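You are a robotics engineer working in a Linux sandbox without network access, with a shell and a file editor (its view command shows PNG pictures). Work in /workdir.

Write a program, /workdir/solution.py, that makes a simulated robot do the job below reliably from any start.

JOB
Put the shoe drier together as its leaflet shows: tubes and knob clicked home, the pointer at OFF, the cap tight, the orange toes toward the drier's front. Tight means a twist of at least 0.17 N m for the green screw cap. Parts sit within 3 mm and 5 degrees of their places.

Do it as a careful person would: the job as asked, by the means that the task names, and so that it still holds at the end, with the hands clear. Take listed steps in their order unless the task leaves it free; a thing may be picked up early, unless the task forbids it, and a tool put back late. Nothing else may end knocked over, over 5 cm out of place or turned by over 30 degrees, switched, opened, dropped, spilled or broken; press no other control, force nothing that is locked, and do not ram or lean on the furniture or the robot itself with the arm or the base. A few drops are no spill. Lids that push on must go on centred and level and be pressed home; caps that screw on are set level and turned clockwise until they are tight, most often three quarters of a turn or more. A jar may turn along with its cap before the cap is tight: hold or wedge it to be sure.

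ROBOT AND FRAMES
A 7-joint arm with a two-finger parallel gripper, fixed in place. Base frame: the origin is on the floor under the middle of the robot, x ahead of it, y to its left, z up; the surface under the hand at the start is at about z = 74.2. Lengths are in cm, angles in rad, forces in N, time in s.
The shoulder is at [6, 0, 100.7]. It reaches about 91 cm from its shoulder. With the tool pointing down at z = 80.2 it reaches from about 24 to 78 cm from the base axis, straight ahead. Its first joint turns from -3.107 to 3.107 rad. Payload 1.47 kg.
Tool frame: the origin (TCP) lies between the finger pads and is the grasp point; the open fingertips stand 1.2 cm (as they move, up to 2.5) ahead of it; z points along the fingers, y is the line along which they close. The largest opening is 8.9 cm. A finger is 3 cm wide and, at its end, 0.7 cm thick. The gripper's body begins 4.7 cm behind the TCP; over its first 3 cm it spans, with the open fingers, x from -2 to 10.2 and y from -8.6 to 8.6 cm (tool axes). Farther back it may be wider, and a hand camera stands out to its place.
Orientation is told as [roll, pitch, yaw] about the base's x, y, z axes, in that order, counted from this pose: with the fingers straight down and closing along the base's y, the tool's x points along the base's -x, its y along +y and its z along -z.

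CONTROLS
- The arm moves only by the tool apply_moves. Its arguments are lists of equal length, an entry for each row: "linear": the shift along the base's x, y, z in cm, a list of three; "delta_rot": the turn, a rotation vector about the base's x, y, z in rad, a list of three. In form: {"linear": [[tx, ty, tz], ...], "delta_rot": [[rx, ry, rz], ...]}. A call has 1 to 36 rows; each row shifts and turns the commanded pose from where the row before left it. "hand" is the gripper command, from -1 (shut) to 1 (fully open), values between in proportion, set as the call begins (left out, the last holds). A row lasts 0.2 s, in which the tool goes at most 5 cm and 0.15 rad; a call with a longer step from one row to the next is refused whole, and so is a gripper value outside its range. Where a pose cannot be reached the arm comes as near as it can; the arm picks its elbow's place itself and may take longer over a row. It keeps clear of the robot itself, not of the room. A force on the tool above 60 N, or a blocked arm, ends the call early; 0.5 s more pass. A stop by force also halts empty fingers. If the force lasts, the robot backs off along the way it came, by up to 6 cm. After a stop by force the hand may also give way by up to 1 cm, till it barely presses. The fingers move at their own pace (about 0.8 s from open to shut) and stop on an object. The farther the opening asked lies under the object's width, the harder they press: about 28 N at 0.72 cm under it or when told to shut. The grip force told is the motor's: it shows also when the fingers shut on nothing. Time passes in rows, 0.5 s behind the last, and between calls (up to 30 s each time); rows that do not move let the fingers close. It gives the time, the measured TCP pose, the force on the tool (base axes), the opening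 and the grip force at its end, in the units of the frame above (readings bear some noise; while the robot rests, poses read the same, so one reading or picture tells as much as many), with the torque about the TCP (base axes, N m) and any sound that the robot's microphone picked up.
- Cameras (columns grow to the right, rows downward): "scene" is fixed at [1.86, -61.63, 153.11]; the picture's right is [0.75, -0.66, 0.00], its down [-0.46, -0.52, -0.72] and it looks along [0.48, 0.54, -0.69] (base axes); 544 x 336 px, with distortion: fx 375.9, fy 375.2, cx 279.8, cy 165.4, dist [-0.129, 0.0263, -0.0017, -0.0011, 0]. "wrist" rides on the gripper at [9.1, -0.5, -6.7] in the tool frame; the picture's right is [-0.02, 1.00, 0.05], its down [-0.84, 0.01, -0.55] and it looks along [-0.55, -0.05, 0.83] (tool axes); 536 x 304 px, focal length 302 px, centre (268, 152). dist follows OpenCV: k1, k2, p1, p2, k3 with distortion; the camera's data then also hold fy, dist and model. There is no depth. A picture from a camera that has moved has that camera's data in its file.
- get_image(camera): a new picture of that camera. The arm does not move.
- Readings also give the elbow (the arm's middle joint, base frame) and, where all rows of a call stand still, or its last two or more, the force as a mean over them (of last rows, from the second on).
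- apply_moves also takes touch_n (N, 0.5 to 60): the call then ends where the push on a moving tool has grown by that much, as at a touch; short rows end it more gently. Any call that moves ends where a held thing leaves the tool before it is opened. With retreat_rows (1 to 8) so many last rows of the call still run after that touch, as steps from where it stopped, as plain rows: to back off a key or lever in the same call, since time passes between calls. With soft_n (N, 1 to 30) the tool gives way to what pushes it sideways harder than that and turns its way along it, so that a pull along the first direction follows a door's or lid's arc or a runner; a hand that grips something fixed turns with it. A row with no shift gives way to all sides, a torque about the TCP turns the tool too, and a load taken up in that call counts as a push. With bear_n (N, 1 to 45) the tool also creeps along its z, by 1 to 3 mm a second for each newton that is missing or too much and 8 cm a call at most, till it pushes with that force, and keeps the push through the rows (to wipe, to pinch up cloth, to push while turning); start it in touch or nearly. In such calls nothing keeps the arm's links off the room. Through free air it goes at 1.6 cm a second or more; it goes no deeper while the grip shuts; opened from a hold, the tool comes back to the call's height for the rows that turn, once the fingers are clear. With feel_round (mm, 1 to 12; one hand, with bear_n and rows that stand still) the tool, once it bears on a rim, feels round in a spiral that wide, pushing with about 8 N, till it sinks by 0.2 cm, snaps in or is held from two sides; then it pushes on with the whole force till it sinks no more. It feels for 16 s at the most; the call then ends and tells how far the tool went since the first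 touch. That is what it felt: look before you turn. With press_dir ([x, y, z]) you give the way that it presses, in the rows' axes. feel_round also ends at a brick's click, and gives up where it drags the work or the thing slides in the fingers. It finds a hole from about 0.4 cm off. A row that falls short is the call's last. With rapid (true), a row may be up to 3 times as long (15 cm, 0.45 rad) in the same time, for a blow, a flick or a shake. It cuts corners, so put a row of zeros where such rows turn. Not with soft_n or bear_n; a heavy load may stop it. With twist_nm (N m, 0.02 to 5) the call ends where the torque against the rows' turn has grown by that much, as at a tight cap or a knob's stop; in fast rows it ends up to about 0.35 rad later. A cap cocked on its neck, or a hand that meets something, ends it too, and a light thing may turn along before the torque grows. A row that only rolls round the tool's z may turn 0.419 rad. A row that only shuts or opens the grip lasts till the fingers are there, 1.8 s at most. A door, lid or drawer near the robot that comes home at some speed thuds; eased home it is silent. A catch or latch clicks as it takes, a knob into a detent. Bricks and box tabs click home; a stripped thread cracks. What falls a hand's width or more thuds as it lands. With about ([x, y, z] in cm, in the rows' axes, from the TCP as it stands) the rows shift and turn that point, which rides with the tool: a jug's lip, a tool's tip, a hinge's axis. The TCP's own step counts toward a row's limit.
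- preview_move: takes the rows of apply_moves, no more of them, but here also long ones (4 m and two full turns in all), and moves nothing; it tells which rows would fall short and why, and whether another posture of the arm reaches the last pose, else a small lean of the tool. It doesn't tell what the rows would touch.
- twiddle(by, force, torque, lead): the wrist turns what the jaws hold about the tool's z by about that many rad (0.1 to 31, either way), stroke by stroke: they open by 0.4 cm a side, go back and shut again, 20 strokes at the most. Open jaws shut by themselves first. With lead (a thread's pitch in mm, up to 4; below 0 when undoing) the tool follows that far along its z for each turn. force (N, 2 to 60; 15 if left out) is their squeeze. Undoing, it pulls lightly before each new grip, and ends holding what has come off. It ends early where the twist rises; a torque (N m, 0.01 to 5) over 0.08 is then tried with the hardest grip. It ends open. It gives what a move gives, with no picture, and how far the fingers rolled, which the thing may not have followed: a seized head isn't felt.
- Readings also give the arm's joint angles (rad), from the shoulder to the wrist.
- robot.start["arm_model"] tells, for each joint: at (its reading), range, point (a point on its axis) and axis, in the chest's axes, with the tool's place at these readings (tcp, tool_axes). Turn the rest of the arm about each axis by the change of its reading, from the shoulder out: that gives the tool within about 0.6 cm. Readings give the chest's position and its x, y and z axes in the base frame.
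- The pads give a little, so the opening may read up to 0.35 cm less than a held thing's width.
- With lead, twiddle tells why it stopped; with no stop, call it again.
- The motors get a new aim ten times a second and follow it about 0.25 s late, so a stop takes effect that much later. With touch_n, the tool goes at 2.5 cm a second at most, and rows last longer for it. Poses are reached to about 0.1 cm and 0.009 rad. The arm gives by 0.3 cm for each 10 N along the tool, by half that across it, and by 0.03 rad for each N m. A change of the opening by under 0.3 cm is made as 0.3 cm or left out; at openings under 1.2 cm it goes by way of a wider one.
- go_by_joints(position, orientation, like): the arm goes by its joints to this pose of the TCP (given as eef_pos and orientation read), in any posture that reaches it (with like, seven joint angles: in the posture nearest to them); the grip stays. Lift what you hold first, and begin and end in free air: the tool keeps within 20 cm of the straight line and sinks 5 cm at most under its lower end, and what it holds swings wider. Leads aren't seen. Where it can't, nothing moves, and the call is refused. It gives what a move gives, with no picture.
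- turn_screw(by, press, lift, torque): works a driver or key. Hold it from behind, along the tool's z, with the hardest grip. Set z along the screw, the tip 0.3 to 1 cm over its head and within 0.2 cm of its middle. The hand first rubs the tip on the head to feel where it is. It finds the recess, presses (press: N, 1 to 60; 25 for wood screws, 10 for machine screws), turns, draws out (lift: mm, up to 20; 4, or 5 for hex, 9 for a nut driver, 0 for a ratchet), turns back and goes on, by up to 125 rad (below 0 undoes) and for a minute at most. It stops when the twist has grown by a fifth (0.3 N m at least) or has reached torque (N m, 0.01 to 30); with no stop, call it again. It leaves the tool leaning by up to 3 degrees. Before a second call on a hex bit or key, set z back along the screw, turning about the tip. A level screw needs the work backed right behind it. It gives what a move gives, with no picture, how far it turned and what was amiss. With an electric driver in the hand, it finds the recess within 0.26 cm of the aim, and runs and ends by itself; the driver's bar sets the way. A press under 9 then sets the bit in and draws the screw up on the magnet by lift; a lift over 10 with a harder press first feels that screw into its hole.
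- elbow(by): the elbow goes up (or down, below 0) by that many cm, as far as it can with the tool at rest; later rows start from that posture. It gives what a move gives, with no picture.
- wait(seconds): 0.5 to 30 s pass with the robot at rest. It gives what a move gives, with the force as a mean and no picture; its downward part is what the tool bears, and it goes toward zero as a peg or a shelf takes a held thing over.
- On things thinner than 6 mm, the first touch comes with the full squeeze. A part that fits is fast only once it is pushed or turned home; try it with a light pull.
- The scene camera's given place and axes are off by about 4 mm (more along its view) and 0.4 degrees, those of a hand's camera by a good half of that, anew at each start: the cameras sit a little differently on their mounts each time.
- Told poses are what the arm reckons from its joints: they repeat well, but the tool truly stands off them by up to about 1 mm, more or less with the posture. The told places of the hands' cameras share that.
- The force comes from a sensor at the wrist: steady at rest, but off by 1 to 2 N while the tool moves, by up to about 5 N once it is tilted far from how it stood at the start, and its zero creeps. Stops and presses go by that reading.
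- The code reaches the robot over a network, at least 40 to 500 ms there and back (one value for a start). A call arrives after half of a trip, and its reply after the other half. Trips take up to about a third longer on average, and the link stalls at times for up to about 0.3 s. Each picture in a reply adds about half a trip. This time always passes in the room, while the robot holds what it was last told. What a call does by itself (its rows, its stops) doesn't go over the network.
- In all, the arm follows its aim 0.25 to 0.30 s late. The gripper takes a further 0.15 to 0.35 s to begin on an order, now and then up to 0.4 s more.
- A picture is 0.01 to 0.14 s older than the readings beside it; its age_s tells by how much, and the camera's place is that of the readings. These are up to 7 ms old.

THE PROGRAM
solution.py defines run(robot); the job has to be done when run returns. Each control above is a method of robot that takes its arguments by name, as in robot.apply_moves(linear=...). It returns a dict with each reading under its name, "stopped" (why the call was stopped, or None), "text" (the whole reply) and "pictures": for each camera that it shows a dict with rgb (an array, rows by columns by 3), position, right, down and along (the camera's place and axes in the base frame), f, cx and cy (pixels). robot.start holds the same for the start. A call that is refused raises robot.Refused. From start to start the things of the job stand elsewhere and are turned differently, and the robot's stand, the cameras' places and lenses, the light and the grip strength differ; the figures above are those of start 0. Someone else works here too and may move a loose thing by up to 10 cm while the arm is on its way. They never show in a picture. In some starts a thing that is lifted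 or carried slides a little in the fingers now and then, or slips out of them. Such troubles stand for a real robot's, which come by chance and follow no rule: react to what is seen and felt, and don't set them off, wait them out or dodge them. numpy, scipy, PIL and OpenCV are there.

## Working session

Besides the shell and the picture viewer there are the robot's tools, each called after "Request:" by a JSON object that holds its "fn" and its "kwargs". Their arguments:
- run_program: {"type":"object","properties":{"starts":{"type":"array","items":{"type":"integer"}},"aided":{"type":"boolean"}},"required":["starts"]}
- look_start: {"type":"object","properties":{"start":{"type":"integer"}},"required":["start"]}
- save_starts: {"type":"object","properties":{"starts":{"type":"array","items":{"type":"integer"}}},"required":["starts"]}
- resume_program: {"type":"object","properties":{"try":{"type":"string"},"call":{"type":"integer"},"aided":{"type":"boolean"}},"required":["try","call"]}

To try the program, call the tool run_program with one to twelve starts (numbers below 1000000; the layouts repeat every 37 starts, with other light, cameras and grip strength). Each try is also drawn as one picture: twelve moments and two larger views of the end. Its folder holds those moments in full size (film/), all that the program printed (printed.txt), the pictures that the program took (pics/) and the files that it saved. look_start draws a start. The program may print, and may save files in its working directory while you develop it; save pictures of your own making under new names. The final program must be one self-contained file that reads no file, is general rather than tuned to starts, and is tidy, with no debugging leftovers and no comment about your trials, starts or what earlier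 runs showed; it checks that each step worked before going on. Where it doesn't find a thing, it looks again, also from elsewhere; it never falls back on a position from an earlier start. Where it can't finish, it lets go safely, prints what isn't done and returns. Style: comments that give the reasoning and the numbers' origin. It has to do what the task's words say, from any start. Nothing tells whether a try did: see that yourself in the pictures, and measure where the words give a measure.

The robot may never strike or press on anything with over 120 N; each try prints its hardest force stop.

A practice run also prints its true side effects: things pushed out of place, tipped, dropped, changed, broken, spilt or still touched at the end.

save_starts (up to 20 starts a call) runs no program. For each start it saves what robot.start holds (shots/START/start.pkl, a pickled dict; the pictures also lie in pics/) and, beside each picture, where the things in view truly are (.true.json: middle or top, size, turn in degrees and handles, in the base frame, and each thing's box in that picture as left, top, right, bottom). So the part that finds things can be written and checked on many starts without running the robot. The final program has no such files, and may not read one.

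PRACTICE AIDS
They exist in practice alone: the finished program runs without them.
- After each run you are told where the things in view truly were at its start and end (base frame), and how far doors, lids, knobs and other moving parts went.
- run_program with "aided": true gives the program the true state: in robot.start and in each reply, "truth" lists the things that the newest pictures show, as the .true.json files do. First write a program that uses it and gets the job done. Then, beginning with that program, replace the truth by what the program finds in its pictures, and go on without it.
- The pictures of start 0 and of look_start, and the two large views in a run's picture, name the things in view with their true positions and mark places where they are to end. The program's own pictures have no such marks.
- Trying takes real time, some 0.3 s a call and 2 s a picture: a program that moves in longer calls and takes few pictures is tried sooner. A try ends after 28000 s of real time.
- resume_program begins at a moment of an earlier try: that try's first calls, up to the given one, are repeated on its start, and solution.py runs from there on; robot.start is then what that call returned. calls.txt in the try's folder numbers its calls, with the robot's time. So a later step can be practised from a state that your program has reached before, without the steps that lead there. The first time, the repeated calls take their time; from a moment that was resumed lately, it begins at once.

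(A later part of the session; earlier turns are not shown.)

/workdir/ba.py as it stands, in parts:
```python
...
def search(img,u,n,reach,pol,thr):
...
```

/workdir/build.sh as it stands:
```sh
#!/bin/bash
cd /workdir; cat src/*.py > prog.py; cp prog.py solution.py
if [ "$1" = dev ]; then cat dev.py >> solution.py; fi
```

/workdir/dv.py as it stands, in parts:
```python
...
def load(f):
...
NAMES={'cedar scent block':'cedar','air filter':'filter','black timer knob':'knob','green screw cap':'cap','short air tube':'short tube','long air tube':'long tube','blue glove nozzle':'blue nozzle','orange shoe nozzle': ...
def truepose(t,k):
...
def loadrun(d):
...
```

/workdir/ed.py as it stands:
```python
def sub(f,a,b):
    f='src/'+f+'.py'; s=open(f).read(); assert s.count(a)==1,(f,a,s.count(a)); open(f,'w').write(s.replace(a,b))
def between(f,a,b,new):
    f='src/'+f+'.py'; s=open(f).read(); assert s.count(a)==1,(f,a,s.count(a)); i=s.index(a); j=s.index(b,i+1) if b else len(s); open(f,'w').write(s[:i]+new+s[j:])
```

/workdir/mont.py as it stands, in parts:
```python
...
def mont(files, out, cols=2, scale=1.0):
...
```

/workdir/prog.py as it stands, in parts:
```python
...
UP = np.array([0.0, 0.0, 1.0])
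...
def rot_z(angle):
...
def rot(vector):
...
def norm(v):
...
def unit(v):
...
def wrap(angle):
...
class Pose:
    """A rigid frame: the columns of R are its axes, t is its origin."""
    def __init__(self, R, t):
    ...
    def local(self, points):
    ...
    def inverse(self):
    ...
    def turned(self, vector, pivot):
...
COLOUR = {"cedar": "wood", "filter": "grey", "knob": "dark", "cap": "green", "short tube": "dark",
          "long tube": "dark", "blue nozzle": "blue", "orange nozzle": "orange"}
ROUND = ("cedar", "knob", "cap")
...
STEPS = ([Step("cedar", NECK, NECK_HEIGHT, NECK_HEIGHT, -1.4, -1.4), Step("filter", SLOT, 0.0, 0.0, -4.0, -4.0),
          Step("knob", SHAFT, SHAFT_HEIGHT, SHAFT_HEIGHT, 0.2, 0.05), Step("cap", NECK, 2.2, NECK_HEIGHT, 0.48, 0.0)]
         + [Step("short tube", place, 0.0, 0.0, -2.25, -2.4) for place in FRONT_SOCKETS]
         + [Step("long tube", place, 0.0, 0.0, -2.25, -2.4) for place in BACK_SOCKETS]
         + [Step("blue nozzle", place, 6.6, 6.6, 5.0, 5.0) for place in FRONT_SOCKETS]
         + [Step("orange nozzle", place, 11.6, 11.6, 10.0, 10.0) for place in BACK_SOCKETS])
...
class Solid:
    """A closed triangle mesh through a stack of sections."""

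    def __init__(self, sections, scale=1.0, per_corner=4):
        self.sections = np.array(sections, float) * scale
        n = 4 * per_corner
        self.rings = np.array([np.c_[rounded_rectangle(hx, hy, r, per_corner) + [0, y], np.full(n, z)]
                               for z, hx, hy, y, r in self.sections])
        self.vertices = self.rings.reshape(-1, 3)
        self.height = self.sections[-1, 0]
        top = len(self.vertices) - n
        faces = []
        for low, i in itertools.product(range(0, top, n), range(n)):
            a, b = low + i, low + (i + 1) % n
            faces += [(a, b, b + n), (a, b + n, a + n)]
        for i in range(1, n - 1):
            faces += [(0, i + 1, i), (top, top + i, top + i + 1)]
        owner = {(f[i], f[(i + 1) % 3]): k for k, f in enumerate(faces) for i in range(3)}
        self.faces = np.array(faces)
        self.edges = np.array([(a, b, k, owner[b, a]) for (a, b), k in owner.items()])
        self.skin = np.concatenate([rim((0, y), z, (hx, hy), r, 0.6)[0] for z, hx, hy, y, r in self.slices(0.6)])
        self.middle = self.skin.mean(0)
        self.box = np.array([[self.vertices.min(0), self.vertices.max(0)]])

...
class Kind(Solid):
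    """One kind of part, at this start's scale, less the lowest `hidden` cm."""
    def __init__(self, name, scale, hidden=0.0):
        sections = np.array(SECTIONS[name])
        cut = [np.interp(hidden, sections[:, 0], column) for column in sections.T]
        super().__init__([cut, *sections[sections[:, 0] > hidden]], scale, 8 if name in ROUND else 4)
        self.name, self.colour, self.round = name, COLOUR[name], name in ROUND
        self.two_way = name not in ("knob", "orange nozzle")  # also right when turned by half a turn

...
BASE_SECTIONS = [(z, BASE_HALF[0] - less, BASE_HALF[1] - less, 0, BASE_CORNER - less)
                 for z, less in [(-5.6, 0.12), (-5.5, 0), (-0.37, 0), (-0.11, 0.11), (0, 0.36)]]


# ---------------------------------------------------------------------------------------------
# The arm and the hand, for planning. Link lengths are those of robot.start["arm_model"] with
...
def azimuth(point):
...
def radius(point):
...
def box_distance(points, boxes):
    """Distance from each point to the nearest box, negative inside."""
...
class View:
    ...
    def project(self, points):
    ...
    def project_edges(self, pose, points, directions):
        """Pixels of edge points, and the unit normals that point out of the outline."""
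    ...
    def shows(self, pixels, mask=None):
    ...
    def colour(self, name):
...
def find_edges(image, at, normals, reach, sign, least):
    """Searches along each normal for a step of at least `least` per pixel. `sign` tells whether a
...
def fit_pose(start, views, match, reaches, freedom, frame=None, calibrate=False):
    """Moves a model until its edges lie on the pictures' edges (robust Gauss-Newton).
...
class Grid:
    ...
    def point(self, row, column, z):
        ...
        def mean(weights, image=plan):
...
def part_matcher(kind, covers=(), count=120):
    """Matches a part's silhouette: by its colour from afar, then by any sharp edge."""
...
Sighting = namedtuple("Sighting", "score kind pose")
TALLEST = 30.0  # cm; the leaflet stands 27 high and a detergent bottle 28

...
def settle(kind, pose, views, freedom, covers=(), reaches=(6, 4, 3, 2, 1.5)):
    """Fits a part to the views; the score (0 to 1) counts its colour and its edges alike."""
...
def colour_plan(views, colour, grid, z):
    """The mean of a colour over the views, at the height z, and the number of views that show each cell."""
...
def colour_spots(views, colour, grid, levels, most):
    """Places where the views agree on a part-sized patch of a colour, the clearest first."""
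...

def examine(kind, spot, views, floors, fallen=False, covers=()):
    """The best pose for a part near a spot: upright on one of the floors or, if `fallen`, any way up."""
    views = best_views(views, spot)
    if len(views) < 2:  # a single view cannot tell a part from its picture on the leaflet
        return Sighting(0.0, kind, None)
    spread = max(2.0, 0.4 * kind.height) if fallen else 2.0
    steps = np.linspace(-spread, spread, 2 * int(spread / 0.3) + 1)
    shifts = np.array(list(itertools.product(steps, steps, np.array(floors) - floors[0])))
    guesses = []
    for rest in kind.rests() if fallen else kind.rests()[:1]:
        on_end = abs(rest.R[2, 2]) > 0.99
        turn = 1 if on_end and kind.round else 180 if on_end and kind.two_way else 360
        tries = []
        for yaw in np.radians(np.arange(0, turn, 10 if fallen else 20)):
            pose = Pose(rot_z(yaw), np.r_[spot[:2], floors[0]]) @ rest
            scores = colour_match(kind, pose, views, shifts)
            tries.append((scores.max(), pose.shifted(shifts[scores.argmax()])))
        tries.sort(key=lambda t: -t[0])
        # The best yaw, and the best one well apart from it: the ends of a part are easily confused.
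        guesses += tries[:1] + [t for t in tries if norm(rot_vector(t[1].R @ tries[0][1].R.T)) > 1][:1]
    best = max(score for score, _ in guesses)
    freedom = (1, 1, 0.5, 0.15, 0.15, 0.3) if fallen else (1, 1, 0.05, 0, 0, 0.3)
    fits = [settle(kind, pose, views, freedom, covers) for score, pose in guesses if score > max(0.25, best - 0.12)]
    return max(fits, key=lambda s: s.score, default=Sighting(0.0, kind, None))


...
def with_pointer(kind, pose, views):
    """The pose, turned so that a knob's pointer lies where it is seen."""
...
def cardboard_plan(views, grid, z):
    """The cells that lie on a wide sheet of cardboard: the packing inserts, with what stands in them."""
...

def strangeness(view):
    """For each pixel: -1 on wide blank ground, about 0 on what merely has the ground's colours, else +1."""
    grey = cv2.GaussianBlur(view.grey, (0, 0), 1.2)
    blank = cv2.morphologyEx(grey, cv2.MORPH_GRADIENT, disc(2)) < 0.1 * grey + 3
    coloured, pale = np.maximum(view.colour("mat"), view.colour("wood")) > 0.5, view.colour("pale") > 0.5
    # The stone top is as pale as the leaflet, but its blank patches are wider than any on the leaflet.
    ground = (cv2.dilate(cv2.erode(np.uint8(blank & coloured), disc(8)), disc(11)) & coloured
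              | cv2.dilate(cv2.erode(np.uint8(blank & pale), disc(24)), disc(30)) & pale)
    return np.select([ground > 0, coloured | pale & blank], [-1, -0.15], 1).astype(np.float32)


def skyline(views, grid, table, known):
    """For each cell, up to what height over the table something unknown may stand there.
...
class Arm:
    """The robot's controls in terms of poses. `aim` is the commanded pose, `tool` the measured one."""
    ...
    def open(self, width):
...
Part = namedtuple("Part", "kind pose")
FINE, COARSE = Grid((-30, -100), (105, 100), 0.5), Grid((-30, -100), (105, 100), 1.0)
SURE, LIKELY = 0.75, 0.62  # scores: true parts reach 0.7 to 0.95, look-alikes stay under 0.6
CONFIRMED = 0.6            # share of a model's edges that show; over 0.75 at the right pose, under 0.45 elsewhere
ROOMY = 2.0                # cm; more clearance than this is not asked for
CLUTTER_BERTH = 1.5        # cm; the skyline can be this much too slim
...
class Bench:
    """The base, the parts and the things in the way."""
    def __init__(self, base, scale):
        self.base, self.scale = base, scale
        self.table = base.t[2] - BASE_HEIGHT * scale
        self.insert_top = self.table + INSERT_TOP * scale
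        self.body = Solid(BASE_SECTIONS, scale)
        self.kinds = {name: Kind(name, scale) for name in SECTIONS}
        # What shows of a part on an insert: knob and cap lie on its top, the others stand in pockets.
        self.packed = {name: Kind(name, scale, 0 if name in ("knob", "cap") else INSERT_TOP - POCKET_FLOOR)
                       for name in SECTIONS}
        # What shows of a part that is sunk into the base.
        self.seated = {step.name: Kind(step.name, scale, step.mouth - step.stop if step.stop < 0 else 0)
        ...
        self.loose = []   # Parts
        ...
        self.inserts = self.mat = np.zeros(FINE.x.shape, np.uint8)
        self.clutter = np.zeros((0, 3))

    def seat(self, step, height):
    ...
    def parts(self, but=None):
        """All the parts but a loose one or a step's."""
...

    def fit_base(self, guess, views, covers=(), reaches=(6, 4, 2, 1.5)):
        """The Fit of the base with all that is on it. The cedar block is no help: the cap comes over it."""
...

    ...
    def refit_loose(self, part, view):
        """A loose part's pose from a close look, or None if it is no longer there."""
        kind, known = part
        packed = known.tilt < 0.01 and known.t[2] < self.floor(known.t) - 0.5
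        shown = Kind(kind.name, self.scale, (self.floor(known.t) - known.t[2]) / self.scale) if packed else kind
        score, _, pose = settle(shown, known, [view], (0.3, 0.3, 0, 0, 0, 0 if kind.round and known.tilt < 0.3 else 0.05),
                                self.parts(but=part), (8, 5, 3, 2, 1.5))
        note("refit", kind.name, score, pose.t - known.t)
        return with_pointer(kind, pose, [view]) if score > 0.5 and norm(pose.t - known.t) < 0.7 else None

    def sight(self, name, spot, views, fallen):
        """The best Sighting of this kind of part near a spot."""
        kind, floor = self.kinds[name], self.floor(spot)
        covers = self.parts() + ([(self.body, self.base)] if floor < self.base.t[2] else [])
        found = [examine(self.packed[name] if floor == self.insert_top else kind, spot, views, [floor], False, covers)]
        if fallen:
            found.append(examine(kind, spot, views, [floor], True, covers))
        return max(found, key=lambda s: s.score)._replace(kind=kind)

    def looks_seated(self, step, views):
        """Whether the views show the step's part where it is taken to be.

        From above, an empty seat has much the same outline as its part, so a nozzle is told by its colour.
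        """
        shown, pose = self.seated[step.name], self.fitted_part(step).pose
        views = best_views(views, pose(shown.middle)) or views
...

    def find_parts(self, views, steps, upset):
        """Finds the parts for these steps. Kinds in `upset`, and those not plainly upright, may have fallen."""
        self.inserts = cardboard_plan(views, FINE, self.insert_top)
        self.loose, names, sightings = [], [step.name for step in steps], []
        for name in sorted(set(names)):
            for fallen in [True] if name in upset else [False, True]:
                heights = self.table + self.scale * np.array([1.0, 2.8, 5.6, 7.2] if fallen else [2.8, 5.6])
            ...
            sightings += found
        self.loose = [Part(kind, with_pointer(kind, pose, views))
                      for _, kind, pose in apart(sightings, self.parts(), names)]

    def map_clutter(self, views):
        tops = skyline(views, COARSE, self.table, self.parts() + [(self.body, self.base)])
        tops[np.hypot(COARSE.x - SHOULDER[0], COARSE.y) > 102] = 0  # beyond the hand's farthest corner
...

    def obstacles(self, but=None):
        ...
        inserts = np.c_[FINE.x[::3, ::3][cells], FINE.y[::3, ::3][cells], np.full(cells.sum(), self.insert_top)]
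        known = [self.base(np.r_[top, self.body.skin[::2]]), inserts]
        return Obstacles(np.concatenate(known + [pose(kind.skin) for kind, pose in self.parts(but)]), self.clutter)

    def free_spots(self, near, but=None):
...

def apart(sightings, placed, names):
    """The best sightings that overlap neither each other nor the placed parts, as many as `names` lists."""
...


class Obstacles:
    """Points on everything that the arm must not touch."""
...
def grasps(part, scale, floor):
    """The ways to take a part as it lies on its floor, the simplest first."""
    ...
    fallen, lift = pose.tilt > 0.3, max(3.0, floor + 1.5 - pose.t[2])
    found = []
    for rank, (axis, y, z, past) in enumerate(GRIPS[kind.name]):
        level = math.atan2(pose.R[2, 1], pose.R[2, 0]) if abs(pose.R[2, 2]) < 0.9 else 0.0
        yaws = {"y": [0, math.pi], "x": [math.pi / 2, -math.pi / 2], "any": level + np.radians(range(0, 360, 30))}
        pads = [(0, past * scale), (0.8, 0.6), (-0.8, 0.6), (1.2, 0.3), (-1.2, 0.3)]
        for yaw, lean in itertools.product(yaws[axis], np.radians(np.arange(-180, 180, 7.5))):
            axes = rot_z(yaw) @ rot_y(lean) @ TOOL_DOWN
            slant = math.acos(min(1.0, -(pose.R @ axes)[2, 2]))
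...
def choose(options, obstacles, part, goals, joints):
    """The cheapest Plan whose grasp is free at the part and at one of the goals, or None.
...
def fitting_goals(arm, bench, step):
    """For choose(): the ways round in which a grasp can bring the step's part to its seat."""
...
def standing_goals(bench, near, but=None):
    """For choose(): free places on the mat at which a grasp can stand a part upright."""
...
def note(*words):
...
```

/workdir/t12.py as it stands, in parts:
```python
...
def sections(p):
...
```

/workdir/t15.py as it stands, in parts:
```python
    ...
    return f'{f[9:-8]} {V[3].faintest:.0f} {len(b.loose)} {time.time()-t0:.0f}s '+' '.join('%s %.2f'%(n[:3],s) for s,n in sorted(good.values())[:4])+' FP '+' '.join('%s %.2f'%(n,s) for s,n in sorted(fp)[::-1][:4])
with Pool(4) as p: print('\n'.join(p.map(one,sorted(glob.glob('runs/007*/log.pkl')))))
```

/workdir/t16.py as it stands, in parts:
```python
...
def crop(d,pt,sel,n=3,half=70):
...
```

View /workdir/v/a.png

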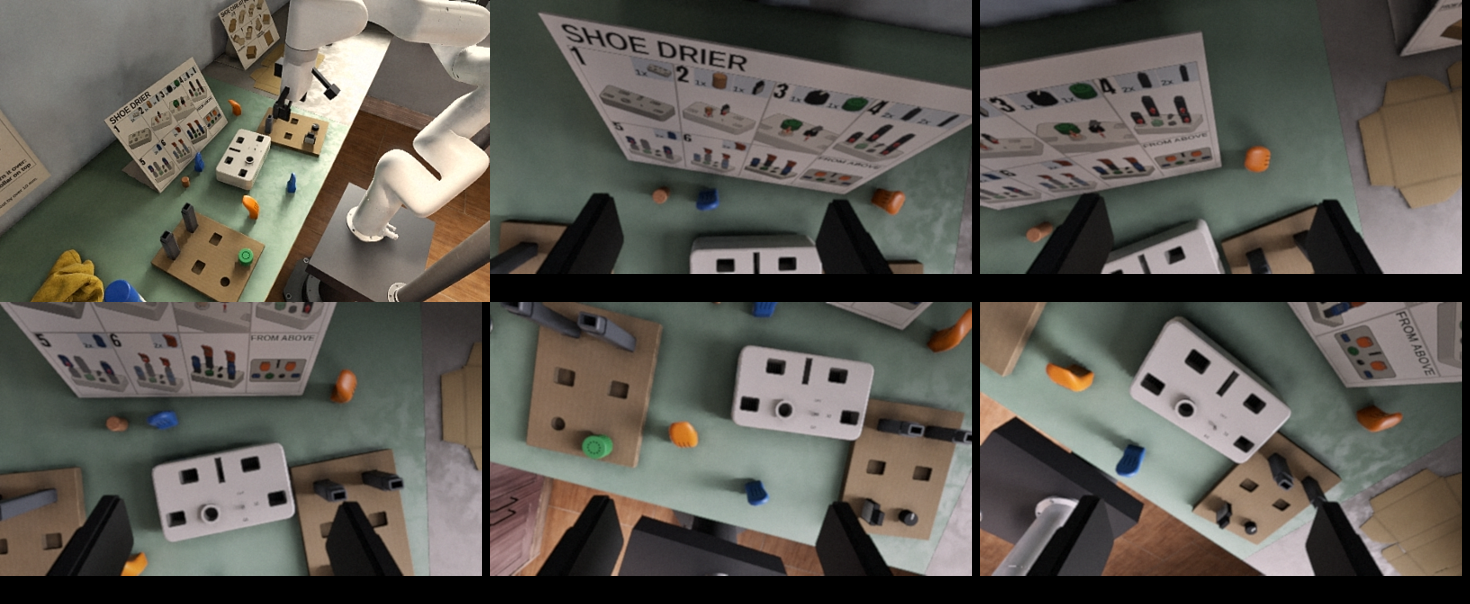

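```bash
cd /workdir && cat > t18.py <<'E'
from dv import *
from scipy.optimize import least_squares
for f in sorted(glob.glob('runs/007*/log.pkl')):
    V,lens,B,k,T=load(f); t=[t for t in T if t['name']=='shoe drier leaflet'][0]; tz=B.t[2]-6*k
    def corners(p):
        x,y,yaw,w,h,lean=p; P=Pose(rot_z(yaw)@rot([-lean,0,0]),[x,y,tz]); return P(np.array([(-w/2,0,0),(w/2,0,0),(w/2,0,h),(-w/2,0,h)]))
    yaw=np.radians(t['yaw']); c=np.array(t['centre'])-rot_z(yaw)[:,1]*t['size'][1]/2
    p=np.array([c[0],c[1],yaw,t['size'][0],t['size'][2]/math.cos(.33),0.33]); u=np.linspace(.03,.97,30)[:,None]
    def pts(p):
        C=corners(p); D=np.roll(C,-1,0)-C; return np.concatenate([C[i]+u*D[i] for i in range(4)]),np.repeat(unit(D),30,0)
    I=Pose(np.eye(3),np.zeros(3))
    for reach in (14,8,4,2):
        P,D=pts(p); obs=[]
        for v in V:
            at,n=v.project_edges(I,P,D); s=np.flatnonzero(v.shows(at))
            if len(s)<5: continue
            off,ok=find_edges(v.colour('pale') if reach>2 else v.grey,at[s],n[s],reach,-1,0.15 if reach>2 else 5); obs.append((v,s[ok],(at[s]+off[:,None]*n[s])[ok],n[s][ok]))
        res=lambda q:np.concatenate([((v.project(pts(q)[0][i])-px)*n).sum(1) for v,i,px,n in obs])
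        p=least_squares(res,p,loss='cauchy',f_scale=reach*.3).x
    print(f[9:-8],'%.2f'%k,t['size'],p[3:],(p[:2]-c[:2]).round(1),np.mean(np.abs(res(p))<1.2).round(2),'rel yaw',round(np.degrees(wrap(yaw+math.pi/2-azimuth(c)))), 'r',round(radius(c)))
E
python3 t18.py
```

```text
start0 0.93 [42.0, 19.3, 26.5] [42.239 24.949  0.507] [ 0.1 -0.1] 0.93 rel yaw -13 r 69
start13 1.04 [42.0, 19.3, 26.5] [42.239 25.754  0.496] [0.  0.2] 0.96 rel yaw 4 r 74
start19 0.92 [42.0, 19.3, 26.5] [42.293 25.337  0.502] [ 0.1 -0. ] 0.94 rel yaw -18 r 77
start2 0.95 [42.0, 19.3, 26.5] [42.233 17.343  0.499] [ 0.1 -0.1] 0.97 rel yaw -13 r 75
start21 1.00 [42.0, 19.3, 26.5] [42.244 25.008  0.505] [ 0.  -0.1] 0.94 rel yaw 0 r 71
start24 1.05 [42.0, 19.3, 26.5] [43.574 14.234  3.112] [-0.3  0.3] 0.88 rel yaw 15 r 79
start3 1.06 [42.0, 19.3, 26.5] [42.244 20.332  0.504] [0.1 0.1] 0.96 rel yaw 1 r 65
start34 0.97 [42.0, 19.3, 26.5] [41.951 24.029 -2.65 ] [0.2 0.1] 0.99 rel yaw 1 r 75
start4 1.07 [42.0, 19.3, 26.5] [42.361 27.994  0.51 ] [ 0.1 -0.1] 0.97 rel yaw -2 r 67
start5 0.95 [42.0, 19.3, 26.5] [42.075 12.791  3.139] [ 0.2 -0.1] 0.89 rel yaw -17 r 80
start6 0.94 [42.0, 19.3, 26.5] [42.268 32.805  0.486] [0.3 0.2] 0.97 rel yaw -17 r 81
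start8 1.05 [42.0, 19.3, 26.5] [42.3    8.668  2.558] [ 0.6 -0.3] 0.71 rel yaw -10 r 77
```

```bash
cd /workdir && python3 - <<'E'
from ed import *
# leaflet
sub('20_shapes','''    def __init__(self, sections, scale=1.0, per_corner=4):
        self.sections = np.array(sections, float) * scale''','''    def __init__(self, sections, scale=1.0, per_corner=4, colour="pale"):
        self.sections, self.colour = np.array(sections, float) * scale, colour''')
sub('20_shapes','''scale, 8 if name in ROUND else 4)
        self.name, self.colour, self.round = name, COLOUR[name], name in ROUND''','''scale, 8 if name in ROUND else 4, COLOUR[name])
        self.name, self.round = name, name in ROUND''')
sub('20_shapes','''(-0.11, 0.11), (0, 0.36)]]
''','''(-0.11, 0.11), (0, 0.36)]]
# The leaflet is an A3 board that leans back by 0.5 rad, over the middle of its lower edge.
LEAFLET = Solid([(0, 21.1, 0.15, 0.15, 0.05), (26.2, 21.1, 0.15, 14.45, 0.05)])
''')
sub('50_finding','def strangeness(view):','''def find_leaflet(views, grid, table):
    """The leaflet's pose, or None. Its foot is first looked for as a pale notch of its width in the mat."""
    plan = colour_plan(views, "pale", grid, table)[0] - colour_plan(views, "mat", grid, table)[0]
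    cells = np.dstack(np.meshgrid(*[np.arange(-28, 28.1, grid.cell)] * 2))
    guesses = []
    for yaw in np.radians(range(-180, 1, 3)):  # it faces the robot
        across, behind = (cells @ rot_z(yaw)[:2, :2]).transpose(2, 0, 1)
        beyond = np.maximum(np.abs(across) - LEAFLET.sections[0, 1], -behind)
        inside, around = (behind < 8) & (beyond < 0), (behind < 8) & (beyond >= 0) & (beyond < 3)
        score = cv2.filter2D(plan, -1, inside / inside.sum() - around / around.sum())
        for row, column in np.argwhere((score == ndimage.maximum_filter(score, 21)) & (score > 0.6)):
            guesses.append((score[row, column], Pose(rot_z(yaw), grid.point(row, column, table))))
    tried = []
    for _, guess in sorted(guesses, key=lambda g: -g[0]):
        if len(tried) < 8 and all(norm(guess.t - other.t) > 4 for other in tried):
            tried.append(guess)
            fit = fit_pose(guess, views, part_matcher(LEAFLET), (14, 10, 6, 4, 2, 1.5), (3, 3, 0, 0, 0, 0.05))
            if fit.support > CONFIRMED and fit.count > 100:
                return fit.pose
    return None


def strangeness(view):''')
sub('70_bench',"CONFIRMED = 0.6            # share of a model's edges that show; over 0.75 at the right pose, under 0.45 elsewhere\n","")
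sub('50_finding',"TALLEST = 30.0 ","CONFIRMED = 0.6  # share of a large model's edges that show; over 0.75 at the right pose, under 0.45 elsewhere\nTALLEST = 30.0  ")
sub('50_finding','''def examine(kind, spot, views, floors, fallen=False, covers=()):
    """The best pose for a part near a spot: upright on one of the floors or, if `fallen`, any way up."""''','''def examine(kind, spot, views, floor, fallen, covers):
    """The best Sighting of a part on this floor near a spot: upright or, if `fallen`, any way up."""''')
sub('50_finding',"itertools.product(steps, steps, np.array(floors) - floors[0])","itertools.product(steps, steps, [0])")
sub('50_finding',"floors[0]]) @ rest","floor]) @ rest")
sub('70_bench',"        self.clutter = np.zeros((0, 3))\n","        self.leaflet, self.clutter = None, np.zeros((0, 3))\n")
sub('70_bench',"    def fit_base(",'''    def floor_under(self, part):
        """The height of the table, insert or base that a part is on, going by its own height."""
        low = part.pose(part.kind.vertices)[:, 2].min()
        return self.table if low < self.table + 0.5 else self.insert_top if low < self.table + 4 else self.base.t[2]

    def fit_base(''')
between('70_bench',"        kind, known = part","        note(\"refit\"",'''        kind, known = part
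        upright = known.tilt < 0.3
        shown = Kind(kind.name, self.scale, max(0.0, self.floor_under(part) - known.t[2]) / self.scale * upright)
        freedom = (0.3, 0.3, 0, 0, 0, 0 if kind.round and upright else 0.05)
        score, _, pose = settle(shown, known, [view], freedom, self.parts(but=part), (8, 5, 3, 2, 1.5))
''')
between('70_bench',"    def sight(self","    def looks_seated",'''    def sight(self, name, spot, views, fallen):
        """The best Sighting of this kind of part near a spot, on any of the floors about it."""
        kind, found = self.kinds[name], []
        for floor in {self.floor(spot + (x, y, 0)) for x, y in itertools.product((-3.5, 0, 3.5), repeat=2)}:
            covers = self.parts() + ([(self.body, self.base)] if floor < self.base.t[2] else [])
            shown = self.packed[name] if floor == self.insert_top else kind
            found.append(examine(shown, spot, views, floor, False, covers))
            if fallen:
                found.append(examine(kind, spot, views, floor, True, covers))
        score, _, pose = max(found, key=lambda s: s.score)
        if name == "cedar" and score and pose.tilt > 2.5:  # its two ends are alike
            pose = pose.turned(math.pi * pose.R[:, 0], pose(kind.height / 2 * UP))
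        return Sighting(score, kind, pose)

''')
between('70_bench',"            for fallen in [True] if name in upset","        self.loose = [Part(kind, with",'''            found = []
            for spot, fallen in self.leads(views, name, [True] if name in upset else [False, True]):
                found.append(self.sight(name, spot, views, fallen))
                if sum(s.score > SURE for s in apart(found, self.parts(), names)) == names.count(name):
                    break
            sightings += found
''')
sub('70_bench',"    def find_parts(",'''    def leads(self, views, name, modes):
        """Spots of a kind's colour, with whether to allow for a fall; none on the leaflet, which pictures them all."""
        for fallen in modes:
            heights = self.table + self.scale * np.array([1.0, 2.8, 5.6, 7.2] if fallen else [2.8, 5.6])
            for spot in colour_spots(views, COLOUR[name], FINE, heights, 32):
                if self.leaflet is None or box_distance(self.leaflet.local([spot]), LEAFLET.box)[0] > -0.5:
                    yield spot, fallen

    def find_parts(''')
sub('70_bench',"        self.inserts = cardboard_plan(views, FINE, self.insert_top)\n","        self.inserts = cardboard_plan(views, FINE, self.insert_top)\n        self.leaflet = find_leaflet(views, COARSE, self.table)\n")
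sub('70_bench',"        tops = skyline(views, COARSE, self.table, self.parts() + [(self.body, self.base)])","        known = self.parts() + [(self.body, self.base)] + ([(LEAFLET, self.leaflet)] if self.leaflet else [])\n        tops = skyline(views, COARSE, self.table, known)")
sub('70_bench',"inserts]\n        return Obstacles","inserts]\n        known += [self.leaflet(LEAFLET.skin[::5] - (0, 0.5, 0))] if self.leaflet else []  # it tips easily\n        return Obstacles")
E
./build.sh; cat > t15.py <<'E'
from dv import *
import prog
from multiprocessing import Pool
def first(d):
    if d.startswith('runs/007'): return load(d+'/log.pkl')
    R=loadrun(d[5:]); r=[x for x in R if x.base][0]; T={}
    for x in R[:21]:
        for t in x.truth or []: T[t['name'],tuple(t['centre'])]=t
    return [x.v for x in R[2:21]],None,r.base,r.k,list(T.values())
def one(f):
    V,lens,B,k,T=first(f); b=Bench(B,k); S=[]
    old=prog.apart
    def ap(s,p,n):
        S[:]=s; return old(s,p,n)
    prog.apart=ap; t0=time.process_time()
    b.find_parts(V,STEPS,set()); prog.apart=old; t1=time.process_time()-t0; b.map_clutter(V)
    good={};fp=[]
    for s in S:
        if not s.score: continue
        tt=[i for i,t in enumerate(T) if NAMES.get(t['name'])==s.kind.name and norm(truepose(t,k).t-s.pose.t)<.6 and s.pose.tilt<.3]
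        if tt: good[tt[0]]=max(good.get(tt[0],(0,))[0],s.score),s.kind.name
        elif s.score>.55: fp.append((round(s.score,2),s.kind.name[:3]))
    ok=sum(any(NAMES.get(t['name'])==p.kind.name and norm(truepose(t,k).t-p.pose.t)<.6 for t in T) for p in b.loose)
    t=[t for t in T if t['name']=='shoe drier leaflet'][0]; c=np.array(t['centre'])-rot_z(np.radians(t['yaw']))[:,1]*9.65
    a=Arm.__new__(Arm); a.eye=V[0]; a.eye.colours={}; a.mount=a.eye.tool.inverse()@a.eye.told; a.joints=np.zeros(7)
    pickle.dump((b,a,T),open('v/b_'+f[5:]+'.pkl','wb'))
    return f'{f[5:]} {len(b.loose)}/{ok} {t1:.0f}s lf {b.leaflet and round(norm((b.leaflet.t-c)[:2]),1)} '+' '.join('%s %.2f'%(n[:3],s) for s,n in sorted(good.values())[:3])+' FP '+' '.join('%s %.2f'%(n,s) for s,n in sorted(fp)[::-1][:3])
if __name__=='__main__':
    with Pool(2) as p: print('\n'.join(p.map(one,sorted(sum((glob.glob('runs/'+a+'*') for a in sys.argv[1:]),[])),1)))
E
python3 t15.py 007 011
```

```text
007_start0 12/12 7s lf 0.2 fil 0.79 kno 0.84 sho 0.85 FP sho 0.68 lon 0.63 kno 0.60
007_start13 12/12 9s lf 0.2 fil 0.78 sho 0.82 lon 0.84 FP sho 0.67 kno 0.64 kno 0.60
007_start19 12/12 48s lf 0.1 sho 0.74 kno 0.77 sho 0.80 FP sho 0.71 sho 0.68 sho 0.66
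007_start2 12/12 55s lf 0.2 lon 0.74 sho 0.78 kno 0.80 FP 
007_start21 12/12 6s lf 0.1 cap 0.77 lon 0.81 lon 0.82 FP sho 0.62 kno 0.58 kno 0.56
007_start24 12/12 6s lf 0.2 fil 0.79 ced 0.84 sho 0.85 FP sho 0.72 sho 0.69 lon 0.58
007_start3 12/12 28s lf 0.1 ora 0.66 lon 0.80 blu 0.81 FP kno 0.59 kno 0.56 kno 0.56
007_start34 12/12 8s lf 0.2 fil 0.80 sho 0.80 sho 0.83 FP kno 0.64 kno 0.61 kno 0.59
007_start4 12/12 65s lf 0.2 ced 0.69 lon 0.74 sho 0.78 FP ced 0.66 sho 0.62 lon 0.61
007_start5 12/12 9s lf 0.1 sho 0.78 lon 0.82 fil 0.84 FP sho 0.66 kno 0.64 sho 0.62
007_start6 12/12 63s lf 0.3 ora 0.72 lon 0.77 cap 0.80 FP sho 0.74 kno 0.65 kno 0.62
007_start8 12/12 9s lf 0.3 sho 0.79 ora 0.80 fil 0.80 FP sho 0.72 lon 0.68 sho 0.66
011_start0 12/12 8s lf 0.1 fil 0.82 sho 0.85 kno 0.85 FP sho 0.63 kno 0.61 kno 0.58
011_start1 12/12 7s lf 0.1 kno 0.77 lon 0.79 lon 0.82 FP kno 0.63 kno 0.59 kno 0.56
011_start10 12/12 10s lf 0.2 lon 0.80 sho 0.82 sho 0.83 FP sho 0.68 sho 0.63 kno 0.62
011_start3 12/12 38s lf 0.1 ora 0.67 fil 0.80 lon 0.81 FP ora 0.58 kno 0.58 kno 0.57
011_start4 12/12 66s lf 0.2 ced 0.66 lon 0.74 blu 0.77 FP 
011_start5 12/12 8s lf 0.1 lon 0.79 sho 0.81 lon 0.83 FP sho 0.67 kno 0.63 sho 0.60
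011_start6 12/12 87s lf 0.2 ora 0.72 lon 0.75 cap 0.79 FP sho 0.72 kno 0.61 kno 0.60
011_start7 12/12 6s lf 0.1 fil 0.77 lon 0.79 kno 0.80 FP sho 0.60
011_start8 12/12 10s lf 0.3 ora 0.78 fil 0.79 lon 0.81 FP lon 0.66 sho 0.64 kno 0.59
011_start9 12/12 7s lf 0.2 sho 0.82 fil 0.82 kno 0.84 FP kno 0.56 kno 0.56 kno 0.55
```

```bash
cd /workdir && cat > t19.py <<'E'
from dv import *
from multiprocessing import Pool
def one(f):
    b,a,T=pickle.load(open(f,'rb')); out=[]; t0=time.process_time()
    def plan(part,goals): return choose(sorted(grasps(part,b.scale,b.floor_under(part)),key=lambda g:g.cost),b.obstacles(but=part),part,goals,a.joints)
    for s in STEPS:
        parts=[p for p in b.loose if p.kind.name==s.name]
        P=[p for p in (plan(p,fitting_goals(a,b,s)) for p in parts) if p]; tag=''
        if not P or min(p.cost for p in P)>4:
            if P: p=min(P,key=lambda p:p.cost); tag='(direct c%.1f l%d)'%(p.cost,np.degrees(p.grasp.lean))
            Q=[p for p in (plan(p,standing_goals(b,p.pose.t,but=p)) for p in parts) if p]
            if Q: P=Q; tag+='stage'
        if not P: out.append(s.name[:3]+' NONE'); part=parts[0]
        else:
            p=min(P,key=lambda p:p.cost); part=p.part
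            if tag or abs(p.grasp.lean)>.3 or p.grasp.cost>1.9: out.append('%s %s c%.1f/%.1f l%d'%(s.name[:3],tag,p.cost,p.grasp.cost,np.degrees(p.grasp.lean)))
        b.loose=[x for x in b.loose if x is not part]; b.fitted[s]=s.home
    return f'{f[8:-4]} {time.process_time()-t0:.0f}s '+' | '.join(out)
F={f.split('start')[1]:f for f in sorted(glob.glob('v/b_*.pkl'))}
with Pool(2) as p: print('\n'.join(p.map(one,F.values(),1)))
E
python3 t19.py
```

```text
start0 2s 
start13 2s blu  c2.3/2.1 l29 | ora  c1.8/1.6 l22
start19 2s ora  c2.6/2.1 l29
start2 2s 
start21 2s 
start24 3s blu (direct c6.3 l37)stage c7.3/6.1 l37 | ora  c1.9/1.6 l22
start3 2s 
start34 2s 
start4 7s ced NONE | blu (direct c4.6 l-29)stage c3.9/3.6 l-22
start5 2s blu  c2.3/2.1 l-29
start6 3s ced stage c2.3/1.0 l14
start8 2s 
start1 2s 
start10 2s 
start7 2s 
start9 2s 
```

```bash
cd /workdir && python3 - <<'E'
from ed import *
between('70_bench',"    def sight(self","    def looks_seated",'''    def sight(self, name, spot, views, fallen):
        """The best Sighting of this kind of part near a spot, on any of the floors about it."""
        kind, found = self.kinds[name], []
        for floor in {self.floor(spot + (x, y, 0)) for x, y in itertools.product((-3.5, 0, 3.5), repeat=2)}:
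            covers = self.parts() + ([(self.body, self.base)] if floor < self.base.t[2] else [])
            shown = self.packed[name] if floor == self.insert_top else kind
            found.append(examine(shown, spot, views, floor, False, covers))
            if fallen:
                score, _, pose = examine(kind, spot, views, floor, True, covers)
                found.append(Sighting(score - 0.03, kind, pose))  # a freer fit always scores a little higher
        score, _, pose = max(found, key=lambda s: s.score)
        if score <= 0 or self.occupied(kind, pose):
            return Sighting(0.0, kind, None)
        if name == "cedar" and pose.tilt > 2.5:  # its two ends are alike
            pose = pose.turned(math.pi * pose.R[:, 0], pose(kind.height / 2 * UP))
        return Sighting(score, kind, with_pointer(kind, pose, views))

    def occupied(self, kind, pose):
        """Whether the base or a known part is in this place already."""
        return any(overlap(kind, pose, *other) for other in [*self.parts(), (self.body, self.base)])

''')
between('70_bench',"    def leads(","    def map_clutter",'''    def search(self, name, count, views, upset, grid=FINE):
        """Adds up to `count` parts of a kind to the loose ones, and gives their scores.

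        Fallen ones are allowed for if the kind is `upset`, or too few are plainly upright.
        """
        found, best = [], []
        for fallen in [True] if upset else [False, True]:
            heights = self.table + self.scale * np.array([1.0, 2.8, 5.6, 7.2] if fallen else [2.8, 5.6])
            for spot in colour_spots(views, COLOUR[name], grid, heights, 32):
                if sum(s.score > SURE for s in best) == count and fallen:
                    break
                if self.leaflet and box_distance(self.leaflet.local([spot]), LEAFLET.box)[0] < -0.5:
                    continue  # the leaflet pictures every part
                found, best = found + [self.sight(name, spot, views, fallen)], []
                for sighting in sorted(found, key=lambda s: -s.score):
                    if (sighting.score > POSSIBLE and len(best) < count
                            and not any(overlap(*sighting[1:], *other[1:]) for other in best)):
                        best.append(sighting)
        for score, kind, pose in best:
            self.loose.append(Part(kind, pose))
            if score < SURE or pose.tilt > 0.01:
                self.unsure.append(self.loose[-1])
        return [s.score for s in best]

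    def remove(self, part):
        self.loose, self.unsure = ([other for other in parts if other is not part] for parts in (self.loose, self.unsure))

    def find_parts(self, views, steps, upset):
        """Finds the parts for these steps, and tells whether all are likely to have been found."""
        self.inserts = cardboard_plan(views, FINE, self.insert_top)
        self.leaflet = find_leaflet(views, COARSE, self.table)
        self.loose, self.unsure, names, scores = [], [], [step.name for step in steps], []
        # The tallest first: a piece of a large part can pass for a small one.
        for name in sorted(set(names), key=lambda name: -self.kinds[name].height):
            scores += self.search(name, names.count(name), views, name in upset)
        note("scores", np.array(scores))
        return sum(score > LIKELY for score in scores) == len(steps)

''')
between('70_bench',"def apart(","class Obstacles",'''def overlap(kind, pose, other, other_pose):
    core = pose(kind.middle + 0.5 * (kind.skin - kind.middle))
    return (box_distance(other_pose.local(core), other.box) < 0).mean() > 0.15


''')
sub('70_bench',"SURE, LIKELY = 0.75, 0.62  # scores: true parts reach 0.7 to 0.95, look-alikes stay under 0.6","SURE, LIKELY, POSSIBLE = 0.73, 0.62, 0.45  # scores: true parts reach 0.65 to 0.95, look-alikes up to 0.65")
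E
./build.sh; cat > t15.py <<'E'
from dv import *
import prog
from multiprocessing import Pool
def first(d):
    if d.startswith('runs/007'): return load(d+'/log.pkl')
    R=loadrun(d[5:]); r=[x for x in R if x.base][0]; T={}
    for x in R[:21]:
        for t in x.truth or []: T[t['name'],tuple(t['centre'])]=t
    return [x.v for x in R[2:21]],None,r.base,r.k,list(T.values())
def one(f):
    V,lens,B,k,T=first(f); b=Bench(B,k); S=[]
    old=b.sight
    def ap(*a):
        S.append(old(*a)); return S[-1]
    b.sight=ap; t0=time.process_time()
    b.find_parts(V,STEPS,set()); del b.sight; t1=time.process_time()-t0; b.map_clutter(V)
    good={};fp=[]
    for s in S:
        if not s.score: continue
        tt=[i for i,t in enumerate(T) if NAMES.get(t['name'])==s.kind.name and norm(truepose(t,k).t-s.pose.t)<.6 and s.pose.tilt<.3]
        if tt: good[tt[0]]=max(good.get(tt[0],(0,))[0],s.score),s.kind.name
        elif s.score>.55: fp.append((round(s.score,2),s.kind.name[:3]))
    ok=sum(any(NAMES.get(t['name'])==p.kind.name and norm(truepose(t,k).t-p.pose.t)<.6 for t in T) for p in b.loose)
    a=Arm.__new__(Arm); a.eye=V[0]; a.eye.colours={}; a.mount=a.eye.tool.inverse()@a.eye.told; a.joints=np.zeros(7)
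    pickle.dump((b,a,T),open('v/b_'+f[5:]+'.pkl','wb'))
    return f'{f[5:]} {len(b.loose)}/{ok} {t1:.0f}s '+' '.join('%s %.2f'%(n[:3],s) for s,n in sorted(good.values())[:2])+' FP '+' '.join('%s %.2f'%(n,s) for s,n in sorted(fp)[::-1][:2])
if __name__=='__main__':
    F={f.split('start')[1]:f for f in sorted(sum((glob.glob('runs/'+a+'*') for a in sys.argv[1:]),[]))}
    with Pool(2) as p: print('\n'.join(p.map(one,F.values(),1)))
E
rm v/b_*; python3 t15.py 007 011; python3 - <<'E'
from t16 import *
ims=crop('011_start4',(30.2,7.8,75),slice(2,22),4,30)+crop('011_start3',(50.6,47.4,77.6),slice(2,22),4,50)
mont(ims,'v/a.png',4,0.7)
E
```

```text
011_start0 12/12 19s fil 0.82 sho 0.85 FP kno 0.63 kno 0.61
007_start13 12/12 17s fil 0.81 sho 0.82 FP kno 0.64 kno 0.60
007_start19 12/12 17s kno 0.77 sho 0.78 FP kno 0.59 kno 0.59
007_start2 12/12 17s lon 0.74 kno 0.80 FP 
007_start21 12/12 17s cap 0.77 lon 0.81 FP kno 0.58 kno 0.56
007_start24 12/12 17s fil 0.79 sho 0.85 FP kno 0.59 lon 0.58
011_start3 12/12 48s ora 0.66 fil 0.80 FP kno 0.58 kno 0.57
007_start34 12/12 18s fil 0.80 sho 0.80 FP kno 0.64 kno 0.61
011_start4 12/12 33s ced 0.69 lon 0.74 FP 
011_start5 12/12 17s lon 0.79 sho 0.81 FP kno 0.63 kno 0.62
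011_start6 12/12 64s ora 0.72 lon 0.75 FP kno 0.61 kno 0.60
011_start8 12/12 22s ora 0.78 fil 0.79 FP lon 0.66 kno 0.61
011_start1 12/12 19s kno 0.79 lon 0.79 FP kno 0.63 ora 0.60
011_start10 12/12 22s lon 0.80 sho 0.84 FP kno 0.62 kno 0.61
011_start7 12/12 18s fil 0.77 lon 0.79 FP kno 0.56
011_start9 12/12 22s sho 0.82 fil 0.82 FP kno 0.55
```

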